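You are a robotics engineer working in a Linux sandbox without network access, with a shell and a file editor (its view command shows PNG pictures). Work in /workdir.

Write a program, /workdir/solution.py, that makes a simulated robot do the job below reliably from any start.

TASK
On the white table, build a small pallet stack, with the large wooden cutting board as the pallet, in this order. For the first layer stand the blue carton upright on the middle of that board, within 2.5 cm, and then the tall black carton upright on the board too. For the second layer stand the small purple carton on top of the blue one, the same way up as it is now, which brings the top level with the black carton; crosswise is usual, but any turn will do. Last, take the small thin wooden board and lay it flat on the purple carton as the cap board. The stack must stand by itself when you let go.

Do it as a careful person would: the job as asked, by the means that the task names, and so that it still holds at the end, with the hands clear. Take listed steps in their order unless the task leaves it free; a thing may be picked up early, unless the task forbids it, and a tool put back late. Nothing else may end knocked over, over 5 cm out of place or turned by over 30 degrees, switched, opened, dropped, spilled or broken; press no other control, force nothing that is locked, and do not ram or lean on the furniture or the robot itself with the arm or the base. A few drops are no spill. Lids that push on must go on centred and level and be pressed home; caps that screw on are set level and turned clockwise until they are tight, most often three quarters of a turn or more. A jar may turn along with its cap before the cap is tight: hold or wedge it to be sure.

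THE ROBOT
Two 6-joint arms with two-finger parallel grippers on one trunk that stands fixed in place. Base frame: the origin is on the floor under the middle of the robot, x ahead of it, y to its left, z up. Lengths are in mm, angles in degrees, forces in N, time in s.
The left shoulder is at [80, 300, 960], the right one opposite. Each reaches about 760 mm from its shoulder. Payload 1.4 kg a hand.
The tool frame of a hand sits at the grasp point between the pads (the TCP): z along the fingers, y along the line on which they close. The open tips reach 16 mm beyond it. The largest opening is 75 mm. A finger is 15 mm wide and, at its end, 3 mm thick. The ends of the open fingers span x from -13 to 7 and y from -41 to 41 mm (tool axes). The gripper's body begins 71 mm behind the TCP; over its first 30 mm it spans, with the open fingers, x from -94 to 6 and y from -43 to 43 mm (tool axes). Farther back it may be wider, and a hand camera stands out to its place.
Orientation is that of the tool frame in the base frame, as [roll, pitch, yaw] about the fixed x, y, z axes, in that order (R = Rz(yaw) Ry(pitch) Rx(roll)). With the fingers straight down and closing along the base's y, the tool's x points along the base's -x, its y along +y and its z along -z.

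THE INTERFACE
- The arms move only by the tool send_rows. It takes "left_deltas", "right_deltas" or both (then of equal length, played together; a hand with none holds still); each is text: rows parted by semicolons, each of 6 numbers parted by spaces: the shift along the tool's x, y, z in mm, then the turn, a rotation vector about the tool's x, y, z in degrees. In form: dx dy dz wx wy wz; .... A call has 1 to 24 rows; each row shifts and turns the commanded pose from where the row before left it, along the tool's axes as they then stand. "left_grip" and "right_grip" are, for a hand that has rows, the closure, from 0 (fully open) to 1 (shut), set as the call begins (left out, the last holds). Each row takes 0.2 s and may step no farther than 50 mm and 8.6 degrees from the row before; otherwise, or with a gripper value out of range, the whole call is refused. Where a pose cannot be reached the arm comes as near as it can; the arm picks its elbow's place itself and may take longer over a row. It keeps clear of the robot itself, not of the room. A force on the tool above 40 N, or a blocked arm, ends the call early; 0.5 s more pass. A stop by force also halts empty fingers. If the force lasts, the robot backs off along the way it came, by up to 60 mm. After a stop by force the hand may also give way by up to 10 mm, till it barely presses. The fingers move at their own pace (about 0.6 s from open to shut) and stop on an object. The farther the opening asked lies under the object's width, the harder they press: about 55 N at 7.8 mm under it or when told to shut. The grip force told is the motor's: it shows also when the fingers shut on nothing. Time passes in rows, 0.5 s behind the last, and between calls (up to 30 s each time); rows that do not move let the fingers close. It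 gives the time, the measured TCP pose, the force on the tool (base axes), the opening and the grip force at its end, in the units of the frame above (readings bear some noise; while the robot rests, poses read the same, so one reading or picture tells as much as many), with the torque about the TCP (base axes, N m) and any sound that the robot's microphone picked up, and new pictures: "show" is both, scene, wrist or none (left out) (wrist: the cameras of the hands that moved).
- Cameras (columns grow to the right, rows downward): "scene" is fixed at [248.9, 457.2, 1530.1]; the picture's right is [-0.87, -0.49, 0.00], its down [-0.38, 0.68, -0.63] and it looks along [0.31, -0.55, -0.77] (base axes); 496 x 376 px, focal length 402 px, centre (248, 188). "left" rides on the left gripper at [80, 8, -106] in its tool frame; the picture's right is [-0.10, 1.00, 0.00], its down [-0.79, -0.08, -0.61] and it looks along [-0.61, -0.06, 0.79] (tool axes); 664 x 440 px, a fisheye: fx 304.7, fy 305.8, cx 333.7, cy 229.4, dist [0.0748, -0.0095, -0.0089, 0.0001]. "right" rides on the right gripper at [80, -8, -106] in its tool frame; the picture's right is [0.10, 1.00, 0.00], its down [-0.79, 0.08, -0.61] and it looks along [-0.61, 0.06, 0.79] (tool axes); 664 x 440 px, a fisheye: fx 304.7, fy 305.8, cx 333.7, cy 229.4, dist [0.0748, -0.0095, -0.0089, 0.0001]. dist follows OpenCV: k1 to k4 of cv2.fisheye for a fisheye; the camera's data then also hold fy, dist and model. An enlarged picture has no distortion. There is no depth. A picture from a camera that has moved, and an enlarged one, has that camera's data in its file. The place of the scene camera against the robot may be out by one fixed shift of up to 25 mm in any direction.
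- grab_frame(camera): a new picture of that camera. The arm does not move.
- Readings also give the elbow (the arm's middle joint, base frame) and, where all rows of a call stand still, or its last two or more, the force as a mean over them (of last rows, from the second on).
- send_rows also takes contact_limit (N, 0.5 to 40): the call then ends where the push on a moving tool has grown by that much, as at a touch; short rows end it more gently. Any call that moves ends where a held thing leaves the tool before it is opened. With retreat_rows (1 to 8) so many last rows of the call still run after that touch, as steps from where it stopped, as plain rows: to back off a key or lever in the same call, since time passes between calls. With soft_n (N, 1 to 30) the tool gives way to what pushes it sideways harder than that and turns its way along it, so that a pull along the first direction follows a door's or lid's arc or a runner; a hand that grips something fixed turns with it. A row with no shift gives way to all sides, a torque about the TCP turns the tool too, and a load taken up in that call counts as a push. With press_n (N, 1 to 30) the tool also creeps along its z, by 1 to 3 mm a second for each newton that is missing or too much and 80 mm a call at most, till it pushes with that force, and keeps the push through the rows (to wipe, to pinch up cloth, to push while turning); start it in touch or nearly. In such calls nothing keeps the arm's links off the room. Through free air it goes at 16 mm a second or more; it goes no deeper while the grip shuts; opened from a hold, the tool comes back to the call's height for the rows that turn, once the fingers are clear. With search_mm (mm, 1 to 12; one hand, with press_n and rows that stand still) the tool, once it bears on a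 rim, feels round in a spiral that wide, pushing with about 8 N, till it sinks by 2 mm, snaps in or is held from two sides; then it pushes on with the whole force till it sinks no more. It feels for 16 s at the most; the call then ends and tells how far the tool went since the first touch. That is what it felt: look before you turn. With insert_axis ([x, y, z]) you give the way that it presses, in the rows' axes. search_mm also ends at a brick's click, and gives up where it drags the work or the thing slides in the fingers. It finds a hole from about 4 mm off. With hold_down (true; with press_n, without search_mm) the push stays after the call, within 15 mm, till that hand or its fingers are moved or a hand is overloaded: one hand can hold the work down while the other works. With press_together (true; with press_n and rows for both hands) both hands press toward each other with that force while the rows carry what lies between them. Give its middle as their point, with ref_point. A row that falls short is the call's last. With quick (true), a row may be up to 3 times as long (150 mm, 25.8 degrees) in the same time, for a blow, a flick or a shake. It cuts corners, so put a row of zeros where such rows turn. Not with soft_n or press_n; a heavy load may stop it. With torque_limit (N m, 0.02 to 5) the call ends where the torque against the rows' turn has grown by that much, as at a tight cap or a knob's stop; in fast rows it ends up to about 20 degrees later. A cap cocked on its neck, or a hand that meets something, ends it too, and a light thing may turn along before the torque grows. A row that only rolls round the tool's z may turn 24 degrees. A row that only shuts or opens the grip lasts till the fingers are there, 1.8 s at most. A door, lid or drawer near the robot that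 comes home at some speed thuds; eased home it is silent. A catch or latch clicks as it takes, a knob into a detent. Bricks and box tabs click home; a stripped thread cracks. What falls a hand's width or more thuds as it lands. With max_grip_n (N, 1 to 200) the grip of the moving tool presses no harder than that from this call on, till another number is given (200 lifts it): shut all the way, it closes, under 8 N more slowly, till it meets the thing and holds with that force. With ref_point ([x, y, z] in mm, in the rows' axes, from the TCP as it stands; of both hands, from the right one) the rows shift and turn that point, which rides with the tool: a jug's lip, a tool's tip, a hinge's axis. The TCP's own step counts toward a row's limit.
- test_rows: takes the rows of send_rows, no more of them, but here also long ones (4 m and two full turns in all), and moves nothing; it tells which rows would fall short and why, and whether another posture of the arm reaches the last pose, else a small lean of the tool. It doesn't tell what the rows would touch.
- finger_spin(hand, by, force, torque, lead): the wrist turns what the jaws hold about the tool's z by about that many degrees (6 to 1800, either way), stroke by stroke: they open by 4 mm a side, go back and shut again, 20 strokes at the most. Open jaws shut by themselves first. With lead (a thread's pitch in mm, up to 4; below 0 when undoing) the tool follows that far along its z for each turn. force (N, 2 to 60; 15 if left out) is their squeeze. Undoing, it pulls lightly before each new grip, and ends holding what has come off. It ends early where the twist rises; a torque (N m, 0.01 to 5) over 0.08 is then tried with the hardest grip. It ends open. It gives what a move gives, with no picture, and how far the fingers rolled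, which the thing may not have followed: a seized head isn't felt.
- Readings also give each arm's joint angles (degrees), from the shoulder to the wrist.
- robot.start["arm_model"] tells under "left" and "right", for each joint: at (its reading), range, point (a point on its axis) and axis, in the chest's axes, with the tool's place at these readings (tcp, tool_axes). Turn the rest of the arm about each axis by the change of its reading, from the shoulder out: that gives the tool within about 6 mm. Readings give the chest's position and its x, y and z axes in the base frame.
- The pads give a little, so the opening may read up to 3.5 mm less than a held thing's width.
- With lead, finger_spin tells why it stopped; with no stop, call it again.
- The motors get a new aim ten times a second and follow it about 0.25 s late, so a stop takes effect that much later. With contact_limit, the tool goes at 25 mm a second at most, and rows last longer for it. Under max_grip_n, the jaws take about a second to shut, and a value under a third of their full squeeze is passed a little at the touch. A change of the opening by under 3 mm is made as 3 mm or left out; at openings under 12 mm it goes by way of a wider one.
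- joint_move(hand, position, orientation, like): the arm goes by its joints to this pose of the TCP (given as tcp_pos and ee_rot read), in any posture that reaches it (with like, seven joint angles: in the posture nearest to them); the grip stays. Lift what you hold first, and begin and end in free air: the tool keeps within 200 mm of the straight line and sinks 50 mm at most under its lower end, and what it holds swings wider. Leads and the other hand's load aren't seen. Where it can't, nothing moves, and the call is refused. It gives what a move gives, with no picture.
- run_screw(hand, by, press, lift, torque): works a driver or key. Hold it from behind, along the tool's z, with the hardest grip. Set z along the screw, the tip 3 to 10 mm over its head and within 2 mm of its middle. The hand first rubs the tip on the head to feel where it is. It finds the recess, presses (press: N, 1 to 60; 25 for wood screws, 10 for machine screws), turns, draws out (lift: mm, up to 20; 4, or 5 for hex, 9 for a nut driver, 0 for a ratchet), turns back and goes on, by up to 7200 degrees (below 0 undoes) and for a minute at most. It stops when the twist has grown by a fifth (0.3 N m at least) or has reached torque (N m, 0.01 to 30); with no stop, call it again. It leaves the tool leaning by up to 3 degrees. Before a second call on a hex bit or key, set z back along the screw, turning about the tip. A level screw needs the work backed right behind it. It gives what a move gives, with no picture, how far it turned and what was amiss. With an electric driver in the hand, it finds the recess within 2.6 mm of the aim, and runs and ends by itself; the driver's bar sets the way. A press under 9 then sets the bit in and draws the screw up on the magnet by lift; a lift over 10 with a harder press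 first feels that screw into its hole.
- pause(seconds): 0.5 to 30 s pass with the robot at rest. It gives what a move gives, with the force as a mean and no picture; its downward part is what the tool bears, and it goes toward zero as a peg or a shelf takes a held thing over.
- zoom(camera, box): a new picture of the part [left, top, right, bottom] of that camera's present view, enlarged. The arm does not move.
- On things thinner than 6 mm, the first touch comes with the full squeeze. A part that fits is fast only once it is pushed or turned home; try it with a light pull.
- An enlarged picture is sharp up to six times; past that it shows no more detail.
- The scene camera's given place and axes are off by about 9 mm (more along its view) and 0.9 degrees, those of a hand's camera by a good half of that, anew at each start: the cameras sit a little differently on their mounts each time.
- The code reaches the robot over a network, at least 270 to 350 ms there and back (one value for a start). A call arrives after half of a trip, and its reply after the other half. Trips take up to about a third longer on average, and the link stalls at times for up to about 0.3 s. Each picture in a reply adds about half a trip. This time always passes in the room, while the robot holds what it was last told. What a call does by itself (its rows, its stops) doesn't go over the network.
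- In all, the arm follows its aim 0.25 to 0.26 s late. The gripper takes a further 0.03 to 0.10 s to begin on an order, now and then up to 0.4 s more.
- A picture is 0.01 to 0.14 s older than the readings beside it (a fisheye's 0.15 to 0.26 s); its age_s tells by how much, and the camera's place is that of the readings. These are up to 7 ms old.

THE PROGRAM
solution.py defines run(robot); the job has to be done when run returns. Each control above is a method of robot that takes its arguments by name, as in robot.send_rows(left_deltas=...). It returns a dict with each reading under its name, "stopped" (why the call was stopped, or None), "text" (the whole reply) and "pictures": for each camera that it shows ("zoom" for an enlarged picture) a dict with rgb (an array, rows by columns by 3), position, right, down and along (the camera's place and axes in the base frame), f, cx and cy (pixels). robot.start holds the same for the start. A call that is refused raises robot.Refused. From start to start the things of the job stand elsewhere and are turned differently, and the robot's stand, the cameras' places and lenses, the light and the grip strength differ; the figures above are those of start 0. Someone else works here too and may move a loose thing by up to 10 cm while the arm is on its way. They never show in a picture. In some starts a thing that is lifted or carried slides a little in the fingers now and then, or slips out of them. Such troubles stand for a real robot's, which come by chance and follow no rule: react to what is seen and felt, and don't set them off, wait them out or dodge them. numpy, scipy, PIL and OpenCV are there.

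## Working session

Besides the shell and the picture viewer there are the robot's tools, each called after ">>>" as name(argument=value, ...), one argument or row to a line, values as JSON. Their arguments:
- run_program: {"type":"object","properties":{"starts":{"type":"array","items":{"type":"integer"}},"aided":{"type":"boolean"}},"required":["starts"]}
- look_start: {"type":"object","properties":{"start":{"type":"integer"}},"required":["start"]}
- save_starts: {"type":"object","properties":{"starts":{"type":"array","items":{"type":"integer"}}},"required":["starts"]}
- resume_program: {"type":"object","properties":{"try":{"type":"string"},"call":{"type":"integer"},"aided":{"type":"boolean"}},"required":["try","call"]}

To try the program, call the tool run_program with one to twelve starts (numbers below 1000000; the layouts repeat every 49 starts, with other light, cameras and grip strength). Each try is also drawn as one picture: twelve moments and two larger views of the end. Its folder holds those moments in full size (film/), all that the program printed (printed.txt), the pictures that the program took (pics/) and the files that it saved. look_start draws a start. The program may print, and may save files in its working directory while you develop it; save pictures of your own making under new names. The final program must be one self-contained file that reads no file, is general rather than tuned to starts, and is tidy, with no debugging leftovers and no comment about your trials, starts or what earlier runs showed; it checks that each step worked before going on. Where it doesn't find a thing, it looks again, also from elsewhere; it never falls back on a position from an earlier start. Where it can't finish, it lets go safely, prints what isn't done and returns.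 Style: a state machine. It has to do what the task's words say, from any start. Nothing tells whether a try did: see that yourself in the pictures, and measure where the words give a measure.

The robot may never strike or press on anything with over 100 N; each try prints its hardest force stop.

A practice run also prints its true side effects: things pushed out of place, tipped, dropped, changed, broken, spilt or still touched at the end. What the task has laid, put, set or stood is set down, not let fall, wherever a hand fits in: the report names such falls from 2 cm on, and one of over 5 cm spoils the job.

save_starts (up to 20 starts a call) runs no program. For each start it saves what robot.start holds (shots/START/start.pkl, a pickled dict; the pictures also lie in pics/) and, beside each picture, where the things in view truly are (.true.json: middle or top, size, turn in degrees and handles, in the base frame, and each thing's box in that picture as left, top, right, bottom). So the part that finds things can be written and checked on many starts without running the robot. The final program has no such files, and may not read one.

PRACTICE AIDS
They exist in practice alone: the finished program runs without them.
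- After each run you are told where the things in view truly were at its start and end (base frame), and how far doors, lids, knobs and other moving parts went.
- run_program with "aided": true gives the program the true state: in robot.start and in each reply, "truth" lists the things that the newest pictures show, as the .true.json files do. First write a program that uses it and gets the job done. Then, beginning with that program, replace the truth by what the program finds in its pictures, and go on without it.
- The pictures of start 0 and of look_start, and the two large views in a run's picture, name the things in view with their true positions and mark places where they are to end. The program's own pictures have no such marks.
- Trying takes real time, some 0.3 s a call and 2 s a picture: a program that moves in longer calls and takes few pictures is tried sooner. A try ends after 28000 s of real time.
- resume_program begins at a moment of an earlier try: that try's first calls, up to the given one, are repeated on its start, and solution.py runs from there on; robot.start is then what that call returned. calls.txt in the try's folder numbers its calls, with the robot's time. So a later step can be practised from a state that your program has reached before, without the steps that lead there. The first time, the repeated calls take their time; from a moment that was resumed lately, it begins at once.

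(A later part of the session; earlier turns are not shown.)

```bash
cd /workdir; wc -l dev/*.py solution.py; ls runs | tail -20; cat solution.py
```

```text
   12 dev/data.py
   62 dev/harness.py
   72 dev/kin.py
   17 dev/mont.py
  166 dev/p1_geometry.py
  118 dev/p2_robot.py
  321 dev/p3_vision.py
  156 dev/p4_arm.py
  459 dev/p5_plan.py
  235 dev/p6_scene.py
  192 dev/p7_job.py
   33 dev/replay.py
   14 dev/top.py
   15 dev/viz.py
    2 solution.py
 1874 total
003_start5
004_start20
005_start0
005_start1
005_start13
005_start2
005_start21
005_start7
006_start0
007_start0
008_start0
009_start18
010_start18
import sys;sys.path.insert(0,'/workdir/dev')
from harness import run
```

```bash
cd /workdir; cat dev/p1_geometry.py dev/p2_robot.py
```

```text
import numpy as np
import cv2
from scipy.linalg import block_diag
from scipy.spatial import ConvexHull
from scipy.spatial.transform import Rotation

# ---------------------------------------------------------------- poses (4 x 4, mm and degrees)

UP = np.array([0.0, 0.0, 1.0])


def turn(axis, degrees):
    """Rotation about axis 0, 1 or 2; for an array of angles, one matrix each."""
    a = np.radians(degrees)
    i, j = (axis + 1) % 3, (axis + 2) % 3
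    R = np.zeros(np.shape(a) + (3, 3))
    R[..., axis, axis] = 1
    R[..., i, i] = R[..., j, j] = np.cos(a)
    R[..., j, i] = np.sin(a)
    R[..., i, j] = -np.sin(a)
    return R


def pose(R=np.eye(3), p=(0, 0, 0)):
    T = np.zeros(np.broadcast_shapes(np.shape(R)[:-2], np.shape(p)[:-1]) + (4, 4))
    T[..., :3, :3], T[..., :3, 3], T[..., 3, 3] = R, p, 1
    return T


def inverse(T):
    R = np.swapaxes(T[..., :3, :3], -1, -2)
    return pose(R, -(R @ T[..., :3, 3:])[..., 0])


def carry(T, points):
    return points @ np.swapaxes(T[..., :3, :3], -1, -2) + T[..., None, :3, 3]


def shifted(T, d):
    return pose(T[..., :3, :3], T[..., :3, 3] + d)


def nudged(T, twist):
    """T shifted by twist[:3] and turned about its own origin by twist[3:], in the outer axes."""
    return pose(Rotation.from_rotvec(twist[3:], degrees=True).as_matrix() @ T[:3, :3], T[:3, 3] + twist[:3])


def twist_between(A, B):
    """The twist that nudges A into B."""
    return np.r_[B[:3, 3] - A[:3, 3], Rotation.from_matrix(B[:3, :3] @ A[:3, :3].T).as_rotvec(degrees=True)]


def apart(A, B):
    """Distance and angle between two poses."""
    t = twist_between(A, B)
    return np.linalg.norm(t[:3]), np.linalg.norm(t[3:])


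def yaw_of(T):
    return np.degrees(np.arctan2(T[1, 0] - T[0, 1], T[0, 0] + T[1, 1]))


def lean_of(T):
    return np.degrees(np.arccos(np.clip(T[2, 2], -1, 1)))


def unit(v):
    return v / np.maximum(np.linalg.norm(v, axis=-1, keepdims=True), 1e-9)


def grid(*axes):
    return np.stack(np.meshgrid(*axes, indexing="ij"), -1).reshape(-1, len(axes)).astype(float)


# ---------------------------------------------------------------- the shapes of things

class Solid:
    """A convex solid: its corners, its face planes, and its edges with the two faces at each."""

    def __init__(self, corners):
        hull = ConvexHull(corners)
        self.corners = hull.points[hull.vertices]
        self.planes, face = np.unique(hull.equations.round(5) + 0.0, axis=0, return_inverse=True)
        edges = [(np.delete(tri, k), (face[i], face[j])) for i, tri in enumerate(hull.simplices)
                 for k, j in enumerate(hull.neighbors[i]) if face[i] < face[j]]
        self.edge_ends = hull.points[np.array([e[0] for e in edges])]
        self.edge_faces = np.array([e[1] for e in edges])
        self.half = np.abs(self.corners).max(0)
        self.roof, self.round = None, False

    def distance(self, x, y, z):
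        """The signed distance of points from the box or cylinder round the solid, less the parts above its roof."""
        if self.round:
            x, y = np.hypot(x, y), 0 * y
        a, b, c = (np.abs(v) - float(h) for v, h in zip((x, y, z), self.half))
        d = np.sqrt(np.maximum(a, 0) ** 2 + np.maximum(b, 0) ** 2 + np.maximum(c, 0) ** 2) + np.minimum(np.maximum(np.maximum(a, b), c), 0)
        return d if self.roof is None else np.maximum(d, (z - self.half[2] + self.roof * np.abs(y)) / np.hypot(1, self.roof))

    def skin(self):
        """Points on the faces of that box, closer together on its edges."""
        steps = [np.linspace(-h, h, 2 * int(h / 26 + 1) + 1) for h in self.half]
        fine = [np.linspace(-h, h, int(h / 5) + 2) for h in self.half]
        faces, edges = grid(*steps), grid(*fine)
        return np.r_[faces[(np.abs(faces) == self.half).sum(1) == 1], edges[(np.abs(edges) == self.half).sum(1) >= 2]]

    def outline(self, eye, step):
        """Points on the outline as seen from eye, about step radians apart, with their edges' directions."""
        facing = self.planes[:, :3] @ eye + self.planes[:, 3] > 0
        ends = self.edge_ends[facing[self.edge_faces[:, 0]] != facing[self.edge_faces[:, 1]]]
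        points, directions = [np.zeros((0, 3))], [np.zeros((0, 3))]
        for a, b in ends:
            u, v = unit(a - eye), unit(b - eye)
            n = int(np.arccos(np.clip(u @ v, -1, 1)) / step + 0.4)
            t = (np.arange(n) + 0.5) / max(n, 1)
            wa, wb = (1 - t) / np.linalg.norm(a - eye), t / np.linalg.norm(b - eye)
            points.append((wa[:, None] * a + wb[:, None] * b) / (wa + wb)[:, None])
            d = unit(b - a)
            directions.append(np.tile(d * np.sign(np.cross(u, d) @ (self.corners.mean(0) - eye)), (n, 1)))
        return np.concatenate(points), np.concatenate(directions)

    def entry(self, eye, rays):
        """Where eye + t * ray enters the solid (inf where it misses)."""
        speed = rays @ self.planes[:, :3].T
        speed[np.abs(speed) < 1e-9] = 1e-9
        t = -(self.planes[:, :3] @ eye + self.planes[:, 3]) / speed
        near = np.where(speed < 0, t, 0).max(1)
        return np.where(near < np.where(speed > 0, t, np.inf).min(1), near, np.inf)


def mirrored(points):
    """The points with their mirror images in x and in y."""
    return np.concatenate([np.array(points, float) * [i, j, 1] for i in (1, -1) for j in (1, -1)])


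def block(x, y, z):
    return Solid(mirrored([(x / 2, y / 2, z / 2), (x / 2, y / 2, -z / 2)]))


def board(x, y, z, corner, bevel):
    return Solid(mirrored([(x / 2 - corner + (corner - inset) * np.cos(a), y / 2 - corner + (corner - inset) * np.sin(a), h)
                           for inset, h in ((bevel, z / 2), (0, z / 2 - bevel), (0, bevel - z / 2), (bevel, -z / 2))
                           for a in np.radians([0, 30, 60, 90])]))


def gabled(x, y, z, roof, bevel):
    solid = Solid(mirrored([(x / 2 - along, w, h) for along, inset in ((0, bevel), (bevel, 0)) for w, h in
                            ((y / 2 - inset, -z / 2 + inset + 0.8), (y / 2 - inset, z / 2 - roof - inset / 2), (0, z / 2 - inset))]))
    solid.half, solid.roof = np.array([x, y, z]) / 2, 2 * roof / y
    return solid


def cylinder(diameter, z):
    solid = Solid([turn(2, angle) @ (diameter / 2, 0, h) for angle in range(0, 360, 15) for h in (-z / 2, z / 2)])
    solid.round = True
    return solid


SHAPES = {
    "table": block(500, 700, 1),
    "pallet": board(280, 200, 14, 12, 1.5),
    "blue": block(90, 50, 130),
    "black": gabled(70, 60, 205, 18.5, 2.0),
    "purple": block(100, 40, 70),
    "cap": block(190, 132, 10),
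    "tin": cylinder(84, 120),
}
from p1_geometry import *  #DEV


# ---------------------------------------------------------------- the arms

SIDES = {"left": 1.0, "right": -1.0}
UPPER_ARM, FOREARM, WRIST_LINK, ELBOW_BEND = 264.0, 252.25, 74.0, 13.76
WRIST = np.array([-44.0, 0.0, -166.3])          # where the last two axes cross, in the tool frame
JOINT_LOW = np.array([-100.0, -88.0, ELBOW_BEND, -88.0, 8.0, -118.0])
JOINT_HIGH = np.array([100.0, 118.0, 165.0, 88.0, 172.0, 118.0])
FINGERS_DOWN = np.diag([-1.0, 1.0, -1.0])
FULL_OPENING = 75.0


def other(side):
    return "left" if side == "right" else "right"


def shoulder_axis(side):
    return np.array([60.0, 300.0 * SIDES[side], 960.0])


def tool_axes(heading, tilt, roll=0.0):
    """Fingers down, then rolled, tilted forward and headed."""
    return turn(2, heading) @ turn(1, -np.asarray(tilt, float)) @ turn(2, roll) @ FINGERS_DOWN


def skeleton(side, q):
    """For joint angles q (..., 6): the tool pose, and shoulder, elbow, wrist joint, wrist and wrist motor."""
    s = SIDES[side]
    swing = turn(2, -s * q[..., 0])
    pitch = q[..., 1] + q[..., 2] + q[..., 3]
    points = [shoulder_axis(side) + 20 * swing[..., 0]]
    for length, angle in ((UPPER_ARM, q[..., 1]), (FOREARM, q[..., 1] + q[..., 2] - ELBOW_BEND), (WRIST_LINK, pitch)):
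        points.append(points[-1] + length * (swing @ turn(1, angle))[..., 2])
    link = swing @ turn(1, pitch - 180)
    R = link @ turn(0, s * (q[..., 4] - 90)) @ turn(2, s * q[..., 5]) @ FINGERS_DOWN
    return pose(R, points[-1] - R @ WRIST), np.stack(points + [points[-1] + 65 * link[..., 0]], -2)


def joints_for(side, T):
    """Joint angles for tool poses T; NaN where the wrist is out of reach."""
    s = SIDES[side]
    W = T[..., :3, 3] + T[..., :3, :3] @ WRIST - shoulder_axis(side)
    heading = np.degrees(np.arctan2(W[..., 1], W[..., 0]))
    M = turn(2, -heading) @ T[..., :3, :3] @ FINGERS_DOWN
    pitch = np.arctan2(M[..., 0, 2], M[..., 2, 2]) + np.pi
    r = np.hypot(W[..., 0], W[..., 1]) - 20 - WRIST_LINK * np.sin(pitch)
    h = W[..., 2] - WRIST_LINK * np.cos(pitch)
    k = (r * r + h * h - UPPER_ARM ** 2 - FOREARM ** 2) / (2 * UPPER_ARM * FOREARM)
    bend = np.arccos(np.where(np.abs(k) <= 1, k, np.nan))
    lift = np.degrees(np.arctan2(r, h) - np.arctan2(FOREARM * np.sin(bend), UPPER_ARM + FOREARM * k))
    elbow = np.degrees(bend) + ELBOW_BEND
    return np.stack([-s * heading, lift, elbow, np.degrees(pitch) - lift - elbow,
                     90 + s * np.degrees(np.arcsin(np.clip(-M[..., 1, 2], -1, 1))),
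                     s * np.degrees(np.arctan2(M[..., 1, 0], M[..., 1, 1]))], -1)


def joint_room(q):
    """Degrees left to the nearest joint limit; a nearly straight elbow counts less."""
    room = np.minimum((q - JOINT_LOW) * [1, 1, 0.35, 1, 1, 1], JOINT_HIGH - q).min(-1)
    return np.nan_to_num(room, nan=-99.0)


def arm_balls(points):
    """The arm's links, from the points of skeleton(), as balls: centres and radii."""
    links = ((0, 1, 8, 42), (1, 2, 8, 42), (2, 3, 3, 38), (3, 4, 3, 42))
    centres = [points[..., a, None, :] + (points[..., b, None, :] - points[..., a, None, :]) * np.linspace(0, 1, n)[:, None]
               for a, b, n, _ in links]
    return np.concatenate(centres, -2), np.concatenate([np.full(n, r) for _, _, n, r in links])


def finger_points(opening, s):
    """Points on one finger's inner and outer face (tool frame)."""
    rows = ((16, -7, 3), (5, -16, 5), (-6, -26, 6), (-17, -37, 8), (-27, -47, 12), (-37, -60, 17),
            (-46, -76, 21), (-54, -95, 25), (-71, -95, 25))
    return np.array([(x, s * (opening / 2 + y), z) for z, back, thick in rows for y in (0, thick)
                     for x in np.linspace(back, 7, int((7 - back) / 15) + 2)])


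def hand_balls(opening):
    """The gripper with its camera as balls (tool frame): the fingers' skin first, then the rest."""
    fingers = np.concatenate([finger_points(opening, s) for s in (1, -1)])
    rest = [(*p, 13) for p in grid(np.linspace(-82, -6, 5), np.linspace(-33, 33, 5), [-77])]
    rest += [(-44, 0, z, 31) for z in (-105, -130, -155, -180)] + [(-82, 0, -102, 18)]
    rest += [(x, 0, -121, 12) for x in np.linspace(-5, 67, 7)] + [(84, 0, -118, 22)]
    balls = np.concatenate([np.c_[fingers, np.zeros(len(fingers))], rest])
    return balls[:, :3], balls[:, 3]


def hand_solids(opening):
    """The gripper as convex solids (tool frame), for what it hides from a camera."""
    fingers = [finger_points(opening, s) for s in (1, -1)]
    parts = [f[keep] for f in fingers for keep in (f[:, 2] >= -17, (f[:, 2] <= -17) & (f[:, 0] >= -61), f[:, 2] <= -37)]
    parts += [grid((-95, 7), (-46, 46), (-63, -92)), grid((-74, -14), (-30, 30), (-92, -200))]
    return [Solid(p) for p in parts]


class OpenJaws:
    """The outline that the open gripper shows its own camera (tool frame)."""

    OUTER = [(7, 1.5, 16), (7, 2.9, 10), (7, 4.2, 2), (7, 5.8, -8), (7, 8.9, -18), (7, 13.3, -28), (7, 17.4, -38),
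             (7, 20.8, -46), (7, 22.8, -52)]
    INNER = [(-49.6, 2.9, -28), (-38.1, 1.7, -18), (-28.8, 1.1, -8), (-19.7, 0.4, 2), (-12.5, 0.4, 10), (-7, 0.3, 16)]

    def __init__(self, side):
        lines = [((np.array(line) + [0, FULL_OPENING / 2, 0]) * [1, s, 1])[::s] for line in (self.OUTER, self.INNER) for s in (1, -1)]
        for z, ys in ((-63.5, np.linspace(4, 21, 4)), (-73.4, -np.linspace(7, 21, 4))):
            lines.append(grid([7], np.sort(SIDES[side] * ys), [z]))
        a, b = np.concatenate([line[:-1] for line in lines]), np.concatenate([line[1:] for line in lines])
        self.points = np.concatenate([a + t * (b - a) for t in (0.17, 0.5, 0.83)])
        self.directions = np.tile(unit(b - a), (3, 1))

    def outline(self, eye, step):
        return self.points, self.directions


SHAPES.update({side: OpenJaws(side) for side in SIDES})
```

```bash
cd /workdir; cat dev/p3_vision.py
```

```text
from p2_robot import *  #DEV


# ---------------------------------------------------------------- cameras and colours

COLOUR = {"table": "white", "pallet": "wood", "cap": "wood", "tin": "red", "blue": "blue", "purple": "purple", "black": "black",
          "left": "black", "right": "black"}
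TABLE_TOP = 760.0


class Frame:
    """A pose under estimation: in the base frame or on a parent, with its prior and that prior's spread."""

    def __init__(self, T, parent=None):
        self.T, self.parent = T, parent
        self.expect(np.zeros(6))

    def expect(self, spread, T=None):
        self.T = self.T if T is None else T
        spread = np.array(spread, float)
        self.prior, self.covariance = self.T, spread if spread.ndim == 2 else np.diag(np.maximum(spread, 1e-3) ** 2)
        return self

    def world(self):
        return self.T if self.parent is None else self.parent.world() @ self.T

    def lineage(self):
        return [self] + (self.parent.lineage() if self.parent else [])

    def motion(self, X):
        """How world points X riding on this frame move with its twist: (n, 3, 6)."""
        A = np.eye(3) if self.parent is None else self.parent.world()[:3, :3]
        spin = np.radians(np.cross(A.T[None], (X - self.world()[:3, 3])[:, None])).transpose(0, 2, 1)
        return np.concatenate([np.broadcast_to(A, spin.shape), spin], 2)


def camera_pose(picture):
    R = np.stack([picture["right"], picture["down"], picture["along"]], 1)
    return pose(Rotation.from_matrix(R).as_matrix(), picture["position"])


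def above(x, level, softness):
    return 0.5 + 0.5 * np.tanh((x - level) / (2 * softness))


def pick(image, uv):
    """The image's values at the pixel places uv (..., 2), interpolated."""
    flat = np.asarray(uv, np.float32).reshape(-1, 2)
    padded = np.resize(flat, (-(-max(len(flat), 1) // 1024), 1024, 2))
    values = cv2.remap(image, padded, None, cv2.INTER_LINEAR, borderMode=cv2.BORDER_REPLICATE)
    return values.reshape((-1,) + image.shape[2:])[:len(flat)].reshape(uv.shape[:-1] + image.shape[2:])


class View:
    """One picture, with the frame of its camera."""

    def __init__(self, picture, camera):
        self.camera = camera
        self.rgb = cv2.GaussianBlur(np.asarray(picture["rgb"], np.float32), (0, 0), 0.7)
        self.focal = np.array([picture["f"], picture.get("fy", picture["f"])], float)
        self.centre = np.array([picture["cx"], picture["cy"]], float)
        self.size = np.array(self.rgb.shape[1::-1])
        self.angles = self.radii = None
        if picture.get("model") == "fisheye":
            self.angles = np.linspace(0, 1.45, 300)
            self.radii = self.angles * np.polyval(np.r_[picture["dist"][::-1], 1], self.angles ** 2)
        self.robot_depth = np.full(self.rgb.shape[:2], 1e5, np.float32)
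        self.colours = {}

    def eye(self):
        return self.camera.world()[:3, 3]

    def pixels(self, C):
        """Pixel places of points in the camera's axes; far outside the picture for those it can't see."""
        if self.angles is None:
            scale = 1 / np.maximum(C[..., 2], 1e-3)
        else:
            r = np.maximum(np.hypot(C[..., 0], C[..., 1]), 1e-6)
            scale = np.interp(np.arctan2(r, C[..., 2]), self.angles, self.radii, right=50.0) / r
        return np.clip(C[..., :2] * scale[..., None] * self.focal + self.centre, -2e4, 2e4)

    def project(self, X):
        T = self.camera.world()
        return self.pixels((X - T[:3, 3]) @ T[:3, :3])

    def rays(self, uv):
        """Unit rays (base frame) through pixel places."""
        m = (uv - self.centre) / self.focal
        r = np.maximum(np.linalg.norm(m, axis=-1, keepdims=True), 1e-9)
        angle = np.arctan(r) if self.angles is None else np.interp(r, self.radii, self.angles)
        return np.concatenate([m / r * np.sin(angle), np.cos(angle)], -1) @ self.camera.world()[:3, :3].T

    def inside(self, uv, margin=3):
        ok = ((uv > margin) & (uv < self.size - 1 - margin)).all(-1)
        if self.angles is not None:
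            ok &= np.linalg.norm((uv - self.centre) / self.focal, axis=-1) < 1.1
        return ok

    def sparse_pixels(self, step):
        return grid(np.arange(step / 2, self.size[1], step), np.arange(step / 2, self.size[0], step))[:, ::-1]

    def tint(self):
        """The camera's colour cast, from where the white table is expected."""
        uv = self.sparse_pixels(4)
        rays, eye = self.rays(uv), self.eye()
        hit = eye + rays * ((TABLE_TOP - eye[2]) / np.minimum(rays[:, 2:], -1e-6))
        zone = (np.abs(hit[:, 0] - 600) < 250) & (np.abs(hit[:, 1] + 50) < 380)
        c = pick(self.rgb, uv[zone])
        c = c[c[:, 2] > 0.7 * np.percentile(c[:, 2], 80)] + 1
        unclipped = c[c.max(1) < 250]
        c = unclipped if len(unclipped) > 40 else c
        cool = c[:, 2] / c[:, 0]
        return np.median((c / c[:, 2:])[cool >= np.percentile(cool, 30)], 0)

    def balance(self, tint):
        """Maps of how well each pixel fits each colour."""
        white = tint * max(np.percentile((self.rgb / tint).min(2), 92), 110)
        L = np.log((self.rgb / white.astype(np.float32)) + 0.03)
        red, blue, light = L[..., 0] - L[..., 1], L[..., 2] - L[..., 1], L[..., 1]
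        grey = 1 - above(np.hypot(red, blue), 0.2, 0.03)
        self.colours = {
            "blue": above(blue - red, 0.33, 0.05) * above(-red, 0.04, 0.03),
            "purple": above(red + blue, 0.28, 0.05) * above(np.minimum(red, blue), 0.05, 0.025),
            "red": above(red, 0.58, 0.07),
            "wood": above(red - blue, 0.28, 0.035) * above(light, -1.35, 0.1) * above(-red, -0.42, 0.04) * above(-blue, 0.1, 0.03),
            "black": above(-light, 0.95, 0.12) * grey,
            "white": np.clip(1 + light / 0.6, 0, 1) * grey}
        return self

    def mask_robot(self, solids, balls):
        """Note how far off the robot is in each pixel: solids are (Solid, pose) pairs, balls (centres, radii)."""
        uv = self.sparse_pixels(4)
        rays, eye = self.rays(uv), self.eye()
        depth = np.full(len(uv), 1e5)
        for solid, T in solids:
            depth = np.minimum(depth, solid.entry(carry(inverse(T), eye[None])[0], rays @ T[:3, :3]))
        for centre, radius in zip(*balls):
            along = rays @ (centre - eye)
            hit = (along > 0) & (np.sum((centre - eye) ** 2) - along ** 2 < radius ** 2)
            depth[hit] = np.minimum(depth[hit], along[hit] - radius)
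        coarse = depth.reshape(-1, len(np.arange(2, self.size[0], 4))).astype(np.float32)
        self.robot_depth = cv2.resize(cv2.erode(coarse, np.ones((3, 3))), tuple(self.size), interpolation=cv2.INTER_NEAREST)
        return self

    def clear(self, name, X, uv, things):
        """Which of these points of a thing are in plain sight, and not in front of something of the same colour."""
        eye = self.eye()
        distance = np.linalg.norm(X - eye, axis=-1)
        ok = self.inside(uv) & (pick(self.robot_depth, uv.round()) > (1e4 if name == "black" else distance))
        for n, frame in things.items():
            if n not in (name, "table") and ok.any():
                T = frame.world()
                entry = SHAPES[n].entry(carry(inverse(T), eye[None])[0], (X[ok] - eye) @ T[:3, :3])
                ok[ok] = entry > (1e3 if COLOUR[n] == COLOUR[name] else 0.99)
        return ok

    def outline(self, name, T, spacing):
        """Points on the outline of a thing at pose T, about spacing pixels apart, and the way outward at each."""
        P, D = SHAPES[name].outline(carry(inverse(T), self.eye()[None])[0], spacing / self.focal[0])
        X = carry(T, P)
        return X, unit(np.cross(D @ T[:3, :3].T, X - self.eye()))


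# ---------------------------------------------------------------- fitting shapes to pictures

def find_edges(view, name, things, reach):
    """Along a thing's expected outline: the points, their pixel normals, how far off its edge lies, and how surely."""
    X, out = view.outline(name, things[name].world(), 10 if name == "table" else 5)
    uv = view.project(X)
    normal = unit(view.project(X + 0.1 * out) - uv)
    slack = min(reach, 3) * out * np.linalg.norm(X - view.eye(), axis=1, keepdims=True) / view.focal[0]
    ok = view.clear(name, X + slack, view.project(X + slack), things) & view.clear(name, X - slack, view.project(X - slack), things)
    X, uv, normal = X[ok], uv[ok], normal[ok]
    if not len(X):
        return X, normal, np.zeros(0), np.zeros(0)
    steps = np.arange(-reach - 4, reach + 5.0)
    lines = (uv[:, None, None] + steps[:, None, None] * normal[:, None, None]
             + np.array([-1.5, 0, 1.5])[:, None] * (normal @ [[0, 1], [-1, 0]])[:, None, None])
    member = pick(view.colours[COLOUR[name]], lines).mean(2)
    colour = pick(view.rgb, lines).mean(2)
    slope = np.linalg.norm(colour[:, 2:] - colour[:, :-2], axis=2)
    n = 2 * reach + 1
    change = sum(member[:, 4 - k:4 - k + n] - member[:, 4 + k:4 + k + n] for k in (2, 3, 4)) / 3
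    change *= view.inside(lines[:, 4:-4, 1])
    strength = np.clip(change - 0.15, 0, 0.5) * slope[:, 3:-3] ** 0.7
    best = (strength * np.exp(-0.5 * (steps[4:-4] / reach) ** 2)).argmax(1)
    rows = np.arange(len(X))
    a, b, c = (slope[rows, best + 3 + k] for k in (-1, 0, 1))
    offset = steps[best + 4] + np.clip(0.5 * (a - c) / np.minimum(a - 2 * b + c, -1e-3), -0.7, 0.7)
    return X, normal, offset, np.clip((change[rows, best] - 0.2) / 0.3, 0, 1) * np.clip(b / 14, 0, 1)


def pixel_gradient(view, X, normal):
    """How far each point moves along its pixel normal for a millimetre along each base axis."""
    return np.einsum("nkp,np->nk", view.project(X[:, None] + 0.1 * np.eye(3)) - view.project(X)[:, None], normal) / 0.1


def fit(views, things, free, reaches=(12, 8, 5, 3, 3), names=None):
    """Move the free frames so that the things' outlines meet the edges in the views. Gives each one's information."""
    column = {frame: 6 * i for i, frame in enumerate(free)}
    stiffness = block_diag(*[np.linalg.inv(f.covariance) for f in free])
    for reach in reaches:
        blocks, offsets, weights = [np.zeros((0, len(stiffness)))], [np.zeros(0)], [np.zeros(0)]
        for view in views:
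            for name in names or things:
                X, normal, offset, weight = find_edges(view, name, things, reach)
                gradient = pixel_gradient(view, X, normal)
                J = np.zeros((len(X), len(stiffness)))
                for frames, sign in ((things[name].lineage(), 1), (view.camera.lineage(), -1)):
                    for frame in frames:
                        if frame in column:
                            J[:, column[frame]:column[frame] + 6] += sign * np.einsum("nk,nkj->nj", gradient, frame.motion(X))
                blocks.append(J)
                offsets.append(offset)
                weights.append(weight * (0.4 if name == "table" else 1))
        J, offset, weight = np.concatenate(blocks), np.concatenate(offsets), np.concatenate(weights)
        pull = stiffness @ np.concatenate([twist_between(f.T, f.prior) for f in free])
        step = np.zeros(len(stiffness))
        for scale in (0.8, 0.5, 0.35, 0.3):
            w = weight / (1 + ((offset - J @ step) / (scale * reach)) ** 2) ** 2 / (0.4 * reach) ** 2
            H = J.T @ (J * w[:, None]) + stiffness
            step = np.linalg.solve(H, J.T @ (w * offset) + pull)
        for frame, i in column.items():
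            frame.T = nudged(frame.T, step[i:i + 6])
    return {frame: H[i:i + 6, i:i + 6] for frame, i in column.items()}


def agreement(views, name, things):
    """How many outline points of a thing should show in the views, and at how many an edge is really there."""
    edges = [find_edges(view, name, things, 4) for view in views]
    return sum(len(e[0]) for e in edges), sum(np.sum(e[3] * (np.abs(e[2]) < 1.8)) for e in edges)


# ---------------------------------------------------------------- coarse search

def probes(view, name, T, spacing, width):
    """Points on a thing's outline, with the step (width mm, or 3 pixels at least) to just outside it."""
    distance = np.linalg.norm(T[:3, 3] - view.eye())
    X, out = view.outline(name, T, spacing * view.focal[0] / distance)
    depth = np.linalg.norm(X - view.eye(), axis=1, keepdims=True)
    return X, out * np.maximum(width, 3 * depth / view.focal[0])


def evidence(view, name, inner, outer, valid):
    """For pairs of pixel places: up to 1 where the thing's colour ends between them, below 0 where it is missing."""
    member = view.colours[COLOUR[name]]
    within, beyond = pick(member, inner), pick(member, outer)
    return (within * (1 - beyond) - 0.6 * (1 - within)) * (valid & view.inside(inner) & view.inside(outer))


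def scan(views, name, things, T, shifts, width):
    """The evidence for a thing at pose T under each of the shifts."""
    total = np.zeros(len(shifts))
    for view in views:
        X, out = probes(view, name, T, 14, width)
        if len(X):
            X = X + shifts[:, None]
            inner = view.project(X - out)
            valid = view.clear(name, X - out, inner, things)
            total += evidence(view, name, inner, view.project(X + out), valid).sum(1)
    return total


def shows(views, name, centre, radius):
    """Whether any view has the thing's colour near this place."""
    X = centre + grid(*[np.linspace(-radius, radius, 7)] * 2, [-20, 0, 20])
    return any((pick(v.colours[COLOUR[name]], v.project(X)) * v.inside(v.project(X)) > 0.5).sum() >= 2 for v in views)


def search(views, name, things, starts):
    """The pose with the best evidence for a thing within 50 mm of any of these; None if there is hardly any."""
    coarse = grid(*[np.arange(-43.75, 50, 12.5)] * 2, [0])
    found = []
    for T in starts:
        scores = scan(views, name, {}, T, coarse, 9)
        found.append((scores.max(), shifted(T, coarse[scores.argmax()])))
    fine = grid(*[np.arange(-12, 13, 4)] * 2, [0])
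    best = (3, None)
    for _, T in sorted(found, key=lambda f: -f[0])[:10]:
        for angle in (0, -7, 7):
            turned = nudged(T, np.array([0, 0, 0, 0, 0, angle]))
            scores = scan(views, name, things, turned, fine, 5)
            best = max(best, (scores.max(), shifted(turned, fine[scores.argmax()])), key=lambda f: f[0])
    return best[1]


def realign(view, things, frame, degrees):
    """Turn the frame that carries the view's camera, by up to so many degrees, till the things match the picture."""
    centre, limit = np.zeros(3), degrees
    for width in (10, 5):
        turns = centre + grid(*[np.linspace(-limit, limit, 9)] * 3)
        R = Rotation.from_rotvec(turns, degrees=True).as_matrix()
        pivot = frame.world()[:3, 3]
        cameras = inverse(pose(R, pivot - R @ pivot) @ view.camera.world())
        total = -2.0 * np.sum(turns ** 2, 1) / degrees ** 2
        for name, thing in things.items():
            X, out = probes(view, name, thing.world(), 40 if name == "table" else 14, width)
            keep = view.inside(view.project(X), -40)
            if keep.any() and frame not in thing.lineage():
                X, out = X[keep], out[keep]
                inner, outer = view.pixels(carry(cameras, X - out)), view.pixels(carry(cameras, X + out))
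                valid = view.clear(name, X, view.project(X), things) & (pick(view.robot_depth, inner.round()) > 1e4)
                total += evidence(view, name, inner, outer, valid).sum(1)
        centre, limit = turns[total.argmax()], limit / 3
    frame.T = nudged(frame.T, np.r_[0, 0, 0, centre])


def calibrate_mount(views, side, mount):
    """Where a hand's camera really sits, from how its open fingers show in these views."""
    jaws = {side: Frame(np.eye(4))}
    camera = Frame(mount).expect([5, 4, 5, 0.3, 0.3, 0.3])
    shifts = grid(*[np.arange(-13.5, 14, 1.5)] * 3)
    total = -0.02 * np.sum(shifts ** 2, 1)
    for view in views:
        view.camera = camera
        X, out = view.outline(side, np.eye(4), 5)
        X = X - shifts[:, None]
        total += evidence(view, side, view.project(X - 1.5 * out), view.project(X + 1.5 * out), True).sum(1)
    camera.T = shifted(camera.T, shifts[total.argmax()])
    fit(views, jaws, [camera], (8, 5, 4, 3))
    return camera.T
```

```bash
cd /workdir; cat dev/p4_arm.py dev/p6_scene.py
```

```text
from p3_vision import *  #DEV


# ---------------------------------------------------------------- moving an arm

STILL = "0 0 0 0 0 0"


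class Stopped(Exception):
    """The robot ended a move early."""


class Arm:
    """One arm: what it was told, what it reads, and how its true pose differs from the reading."""

    # The errors: joint offsets, a twist of the arm's base, one of its tool, and one there that changes with posture.
    SPREAD = np.repeat([0.6, 2.4, 8.0, 0.7, 0.85, 0.25, 1.9, 0.25], 3)
    DRAG = np.array([0.14, 0.4, 0.33, 0.27, 0.27, 0.2])      # how far friction holds each joint behind its command

    def __init__(self, side, reply):
        self.side = side
        self.read(reply)
        self.restart()
        self.errors, self.covariance, self.seen_at = np.zeros(24), np.diag(self.SPREAD ** 2), self.q
        self.mount = inverse(self.reading) @ camera_pose(reply["pictures"][side])
        self.tint = None

    def read(self, reply):
        R = Rotation.from_euler("xyz", reply[self.side + "_ee_rot"], degrees=True).as_matrix()
        self.reading = pose(R, reply[self.side + "_tcp_pos"])
        self.q = joints_for(self.side, self.reading)
        if np.isnan(self.q).any():
            self.q = np.delete(np.array(reply[self.side + "_joint angles"], float), 2)
        self.opening = float(reply[self.side + "_opening"])

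    def restart(self):
        """Count rows from the present pose."""
        self.command, self.told, self.way = self.reading, self.q, np.zeros(6)

    def corrections(self, errors):
        pivot = pose(p=shoulder_axis(self.side))
        return nudged(pivot, errors[6:12]) @ inverse(pivot), nudged(np.eye(4), errors[12:18] + errors[18:])

    def place(self, q, errors=None):
        """The true tool pose and points of the arm at the joint readings q."""
        errors = self.errors if errors is None else errors
        base, tool = self.corrections(errors)
        T, points = skeleton(self.side, q + errors[:6])
        return base @ T @ tool, carry(base, points)

    def hand(self):
        return self.place(self.q)[0]

    def joints(self, T):
        """The joint readings that truly put the tool at T."""
        base, tool = self.corrections(self.errors)
        return joints_for(self.side, inverse(base) @ T @ inverse(tool)) - self.errors[:6]

    def sensitivity(self, q):
        T = self.place(q)[0]
        return np.stack([twist_between(T, self.place(q, self.errors + 0.01 * e)[0]) for e in np.eye(24)], 1) / 0.01

    def fade(self, q):
        """Forget the posture's share of the error, the more the farther the arm has gone since it was last seen."""
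        keep = np.r_[np.ones(18), np.full(6, np.exp(-0.005 - np.linalg.norm(q - self.seen_at) / 40))]
        self.errors = self.errors * keep
        self.covariance = self.covariance * np.outer(keep, keep) + np.diag((1 - keep ** 2) * self.SPREAD ** 2)
        self.seen_at = q

    def expected_frame(self):
        """The hand's frame, as far as it is known before a picture is fitted."""
        self.fade(self.q)
        H = self.sensitivity(self.q)
        return Frame(self.hand()).expect(H @ self.covariance @ H.T)

    def learn(self, q, frame, information):
        """Take in what a fit found for the hand's frame at the joint readings q."""
        self.fade(q)
        stiffness = np.linalg.inv(frame.covariance)
        seen = information - stiffness
        start, gain = self.errors, np.linalg.inv(self.covariance)
        for _ in range(2):
            H = self.sensitivity(q)
            miss = twist_between(self.place(q)[0], frame.T) + H @ (self.errors - start)
            self.covariance = np.linalg.inv(gain + H.T @ seen @ H)
            self.errors = start + self.covariance @ H.T @ (seen @ miss + stiffness @ twist_between(frame.prior, frame.T))

    def rows(self, path):
        """The rows along a joint path. Each joint is led by its drag, and by what it now trails beyond that."""
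        surplus = np.clip(self.told - self.q - self.DRAG * self.way, -2.5, 2.5)
        last, lines = self.q, []
        for q in path:
            moving = np.abs(q - last) > 0.22
            self.way, last = np.where(moving, np.sign(q - last), self.way), np.where(moving, q, last)
            self.told = np.clip(q + self.DRAG * self.way + surplus, JOINT_LOW + 0.5, JOINT_HIGH - 0.5)
            T = skeleton(self.side, self.told)[0]
            lines.append(" ".join("%.3f" % v for v in twist_between(np.eye(4), inverse(self.command) @ T)))
            self.command = T
        return ";".join(lines)


def paced(side, path, speed):
    """A dense joint path as calls of rows that begin and end gently; speed is the most mm in a row."""
    T = skeleton(side, path)[0]
    turns = Rotation.from_matrix(np.swapaxes(T[:-1, :3, :3], 1, 2) @ T[1:, :3, :3]).magnitude()
    steps = np.max([np.linalg.norm(np.diff(T[:, :3, 3], axis=0), axis=1), 5.5 * np.degrees(turns),
                    4.5 * np.abs(np.diff(path, axis=0)).max(1)], 0)
    along = np.r_[0, np.cumsum(steps + 1e-6)]
    count = int(along[-1] / speed * np.pi / 2) + 2
    calls = -(-count // 22)
    ease = 0.5 - 0.5 * np.cos(np.linspace(0, np.pi, -(-count // calls) + 1)[1:])
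    return [np.stack([np.interp((k + ease) * along[-1] / calls, along, joint) for joint in path.T], 1) for k in range(calls)]


class Body:
    """The robot, with both its arms."""

    def __init__(self, robot):
        self.robot = robot
        self.arms = {side: Arm(side, robot.start) for side in SIDES}

    def send(self, **arguments):
        reply = self.robot.send_rows(**arguments)
        for arm in self.arms.values():
            arm.read(reply)
            if reply["stopped"] and arguments.get(arm.side + "_deltas", STILL) != STILL:
                arm.restart()
        if reply["stopped"]:
            raise Stopped(reply["stopped"])
        return reply

    def follow(self, arm, path, speed):
        """Move along a dense joint path."""
        for call in paced(arm.side, path, speed):
            self.send(**{arm.side + "_deltas": arm.rows(call)})

    def line(self, arm, T, speed):
        """Move the tool straight to T."""
        start = arm.hand()
        way = twist_between(start, T)
        path = arm.joints(np.array([nudged(start, t * way) for t in np.linspace(0, 1, 15)]))
        if joint_room(path[1:]).min() < -1:
            raise Stopped("out of reach")
        self.follow(arm, np.r_[[arm.q], path[1:]], speed)

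    def settle(self, arm, T, tolerance=2.0, tries=4):
        """Correct what the soft joints have left over. Gives how far the tool still is from T."""
        for _ in range(tries):
            distance, angle = apart(arm.hand(), T)
            if distance < tolerance and angle < 0.5 * tolerance:
                break
            self.line(arm, T, 10)
        return apart(arm.hand(), T)[0]

    def grip(self, arm, opening, force=200):
        self.send(**{arm.side + "_deltas": ";".join([STILL] * 4), arm.side + "_grip": 1 - opening / FULL_OPENING, "max_grip_n": force})
from p5_plan import *  #DEV


# ---------------------------------------------------------------- where the things are

AT_REST = [1.5, 1.5, 0.2, 0.03, 0.03, 1.0]          # spreads of a frame's twist: shift, then turn
ROUGH = [15, 15, 0.2, 0.03, 0.03, 6]
IN_HAND = [3, 1.2, 3, 1.5, 4, 1.5]
WORK_ZONE = grid((300, 930), (-480, 360), (760, 900))


def enough(expected, found):
    return found > 0.42 * expected


def search_starts(views, name, floors, near, reach, lying):
    """Poses from which to search for a thing: on these floors, within reach of a place, and where its colour shows."""
    rests = [np.eye(3)] + ([turn(0, 90), turn(1, 90)] if lying else [])
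    poses = []
    for floor, T in floors:
        counts = np.ceil(SHAPES[floor].half[:2] / 50 - 0.01)
        cells = carry(T, grid(*[100 * (np.arange(n) - (n - 1) / 2) for n in counts], [SHAPES[floor].half[2]]))
        for cell in cells[np.linalg.norm(cells[:, :2] - near[:2], axis=1) < reach + 70]:
            for R in rests:
                middle = cell + np.abs(R[2]) @ SHAPES[name].half * UP
                if shows(views, name, middle, 50):
                    poses += [pose(turn(2, yaw) @ R, middle) for yaw in range(0, 1 if name == "tin" else 180, 15)]
    return poses


class Shot:
    """A hand camera's picture, and how the robot stood for it."""

    def __init__(self, arm, picture, arms):
        self.arm, self.picture, self.q = arm, picture, arm.q
        self.postures = [(a, a.q, a.opening) for a in arms.values()]
        self.hand = arm.expected_frame()
        self.view = View(picture, Frame(arm.mount, self.hand))


def hide_robot(view, postures, own=None):
    """Mark in a view where the arms and hands are."""
    solids, centres, radii = [], [], []
    for arm, q, opening in postures:
        T, points = arm.place(q)
        solids += [(solid, view.camera.parent.T if arm is own else T) for solid in hand_solids(opening)]
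        (links, link_radii), (hand, hand_radii) = arm_balls(points), hand_balls(opening)
        if arm is not own:
            centres += [links, carry(T, hand[-8:])]
            radii += [link_radii, hand_radii[-8:]]
    return view.mask_robot(solids, (np.concatenate(centres), np.concatenate(radii)))


class Scene:
    """The things on the table and in the hand, as the cameras show them."""

    def __init__(self, body):
        self.body, self.arms = body, body.arms
        self.things = {}
        self.held, self.holder = None, None
        self.lost = set()

    def places(self):
        if self.held:
            self.things[self.held].parent = Frame(self.holder.hand())
        return {name: frame.world() for name, frame in self.things.items()}

    def take(self, name, arm, grasp):
        self.held, self.holder = name, arm
        self.things[name] = Frame(inverse(grasp), Frame(arm.hand()))

    def grasp(self):
        return inverse(self.things[self.held].T)

    def release(self):
        name, T = self.held, self.places()[self.held]
        self.held, self.holder = None, None
        self.put(name, T)

    def put(self, name, T):
        """Take a thing to rest near T, flat on its nearest face."""
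        axis = np.abs(T[2, :3]).argmax()
        up = T[:3, axis] * np.sign(T[2, axis])
        tip = np.cross(up, UP)
        T = nudged(T, np.r_[0, 0, 0, unit(tip) * np.degrees(np.arcsin(min(np.linalg.norm(tip), 1)))])
        if name != "table":
            places = self.places()
            bearer = bearer_of(name, T, places)
            T[2, 3] = top_of(bearer, places[bearer]) + SHAPES[name].half[axis]
        self.things[name] = Frame(T).expect(ROUGH)

    def shoot(self, *arms):
        reply = self.body.send(**{arm.side + "_deltas": STILL for arm in arms}, show="wrist")
        return [Shot(arm, reply["pictures"][arm.side], self.arms) for arm in arms]

    def overview(self):
        """The fixed camera's view of the table, enlarged."""
        picture = self.body.robot.start["pictures"]["scene"]
        whole = View(picture, Frame(camera_pose(picture)))
        uv = whole.project(WORK_ZONE)
        box = np.r_[np.maximum(uv.min(0), 0), np.minimum(uv.max(0), whole.size)]
        picture = self.body.robot.zoom(camera="scene", box=[int(v) for v in box])["pictures"]["zoom"]
        view = View(picture, Frame(camera_pose(picture)).expect([12, 12, 12, 0.9, 0.9, 0.9]))
        return hide_robot(view.balance(view.tint()), [(arm, arm.q, arm.opening) for arm in self.arms.values()])

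    def find(self, views, name, near=np.zeros(2), reach=np.inf, lying=False, bearers=None):
        """Search for a thing within reach of a place. True if it was found in a new pose."""
        floors = [(n, self.things[n].T) for n in bearers or BEARERS[name] if n in self.things and n != self.held]
        T = search(views, name, self.things, search_starts(views, name, floors, near, reach, lying))
        return T is not None and self.adopt(views, name, [T])

    def find_table(self, views):
        starts = [pose(p=(x, y, TABLE_TOP - SHAPES["table"].half[2])) for x in (520, 620, 720) for y in (-170, -70, 30)]
        T = search(views, "table", {}, starts)
        return T is not None and self.adopt(views, "table", [T])

    def find_cap(self, views):
        """The cap board hides the tin that bears it, so it is sought first, at the tin's height."""
        floor = shifted(self.things["table"].T, 2 * SHAPES["tin"].half[2] * UP)
        T = search(views, "cap", self.things, search_starts(views, "cap", [("table", floor)], np.zeros(2), np.inf, False))
        if T is not None:
            self.put("tin", T)
            self.adopt(views, "cap", [T])

    def adopt(self, views, name, poses):
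        """Fit a thing from each of these poses, and keep the best if its edges agree clearly better than the known pose's."""
        known = self.things.get(name)
        best = (max(1.15 * self.rating(views, name), 0) + 3 if known else 3, known)
        if name == "black":
            poses = poses + [T @ pose(turn(2, angle)) for T in poses for angle in (90, -20, 20)]
        for T in poses:
            self.put(name, T)
            fit(views, self.things, [self.things[name]], (9, 6, 4, 3), [name])
            best = max(best, (self.rating(views, name), self.things[name]), key=lambda option: option[0])
        self.things[name] = best[1]
        if best[1] is None:
            del self.things[name]
        return best[1] is not known

    def rating(self, views, name):
        expected, found = agreement(views, name, self.things)
        return found - 0.2 * expected

    def survey(self, overview, shots):
        """Find all things and the errors of the arms, from the fixed camera's view and from shots of the open hands."""
        for arm in self.arms.values():
            own = [shot for shot in shots if shot.arm is arm]
            arm.tint = np.median([shot.view.tint() for shot in own], 0)
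            arm.mount = calibrate_mount([shot.view.balance(arm.tint) for shot in own], arm.side, arm.mount)
            for shot in own:
                shot.view.camera = Frame(arm.mount, shot.hand)
                hide_robot(shot.view, shot.postures, arm)
        self.things = {}
        if not self.find_table([overview]):
            return False
        for name in ("pallet", "blue", "black", "purple"):
            self.find([overview], name, bearers=["table"])
        self.find_cap([overview])
        for shot in shots:
            realign(shot.view, self.things, shot.hand, 9)
            fit([shot.view], self.things, [shot.hand])
        views = [overview] + [shot.view for shot in shots]
        cameras = [overview.camera] + [shot.hand for shot in shots]
        fit(views, self.things, cameras + list(self.things.values()), (8, 5, 4))
        if "cap" not in self.things or not enough(*agreement(views, "cap", self.things)):
            self.find_cap(views[1::2])
        for name in BEARERS:
            if name not in self.things or not enough(*agreement(views, name, self.things)):
                self.find(views[1::2], name)
        if "black" in self.things:
            self.adopt(views, "black", [self.things["black"].T])
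        for shot in shots:
            if not self.aligned(shot.view):
                shot.hand.T = shot.hand.prior
                realign(shot.view, self.things, shot.hand, 9)
        information = fit(views, self.things, cameras + list(self.things.values()))
        good = [shot for shot in shots if self.aligned(shot.view)]
        for shot in good:
            shot.arm.learn(shot.q, shot.hand, information[shot.hand])
        self.lost = {name for name in BEARERS if name not in self.things}
        DEBUG("survey", self, shots, views)  #DEV
        return not self.lost and all(sum(shot.arm is arm for shot in good) > 1 for arm in self.arms.values())

    def aligned(self, view):
        return enough(*np.sum([agreement([view], name, self.things) for name in self.things if name != "table"], 0))

    def find_in_hand(self, views):
        """Search the slides and swings that a thing can make between the fingers."""
        frame, hand = self.things[self.held], self.things[self.held].parent.T
        shifts = grid(np.arange(-24, 25, 3), [0], np.arange(-24, 25, 3))
        best = (-np.inf, None)
        for angle in range(-40, 41, 5):
            T = pose(turn(1, angle)) @ frame.T
            scores = scan(views, self.held, self.things, hand @ T, shifts @ hand[:3, :3].T, 4)
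            best = max(best, (scores.max(), shifted(T, shifts[scores.argmax()])), key=lambda f: f[0])
        before, known = self.rating(views, self.held), frame.T
        fit(views, self.things, [frame.expect(IN_HAND, best[1])], (8, 5, 3), [self.held])
        better = self.rating(views, self.held) > max(1.2 * before, 0) + 3
        frame.expect(IN_HAND, frame.T if better else known)
        return better

    def look(self):
        """Bring all poses up to date from both hands' cameras."""
        shots = self.shoot(*self.arms.values())
        views = [hide_robot(shot.view.balance(shot.arm.tint), shot.postures, shot.arm) for shot in shots]
        for shot in shots:
            if shot.arm is self.holder:
                self.things[self.held].parent = shot.hand
        for name, frame in self.things.items():
            frame.expect(IN_HAND if name == self.held else AT_REST)

        def adjust():
            free = [shot.hand for shot in shots] + [frame for name, frame in self.things.items() if name != "table"]
            for frame in free:
                frame.T = frame.prior
            return fit(views, self.things, free)

        information = adjust()
        changed = False
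        for name in [n for n in self.things if n != "table"]:
            expected, found = agreement(views, name, self.things)
            if expected > 12 and found < 0.55 * expected:
                if name == self.held:
                    changed |= self.find_in_hand(views)
                elif self.find(views, name, self.things[name].T[:2, 3], 130):
                    self.things[name].expect(AT_REST)
                    changed = True
        if changed:
            information = adjust()
        for shot in shots:
            shot.arm.learn(shot.q, shot.hand, information[shot.hand])
        DEBUG("look", self, shots, views)  #DEV


DEBUG = lambda *a: None  #DEV
```

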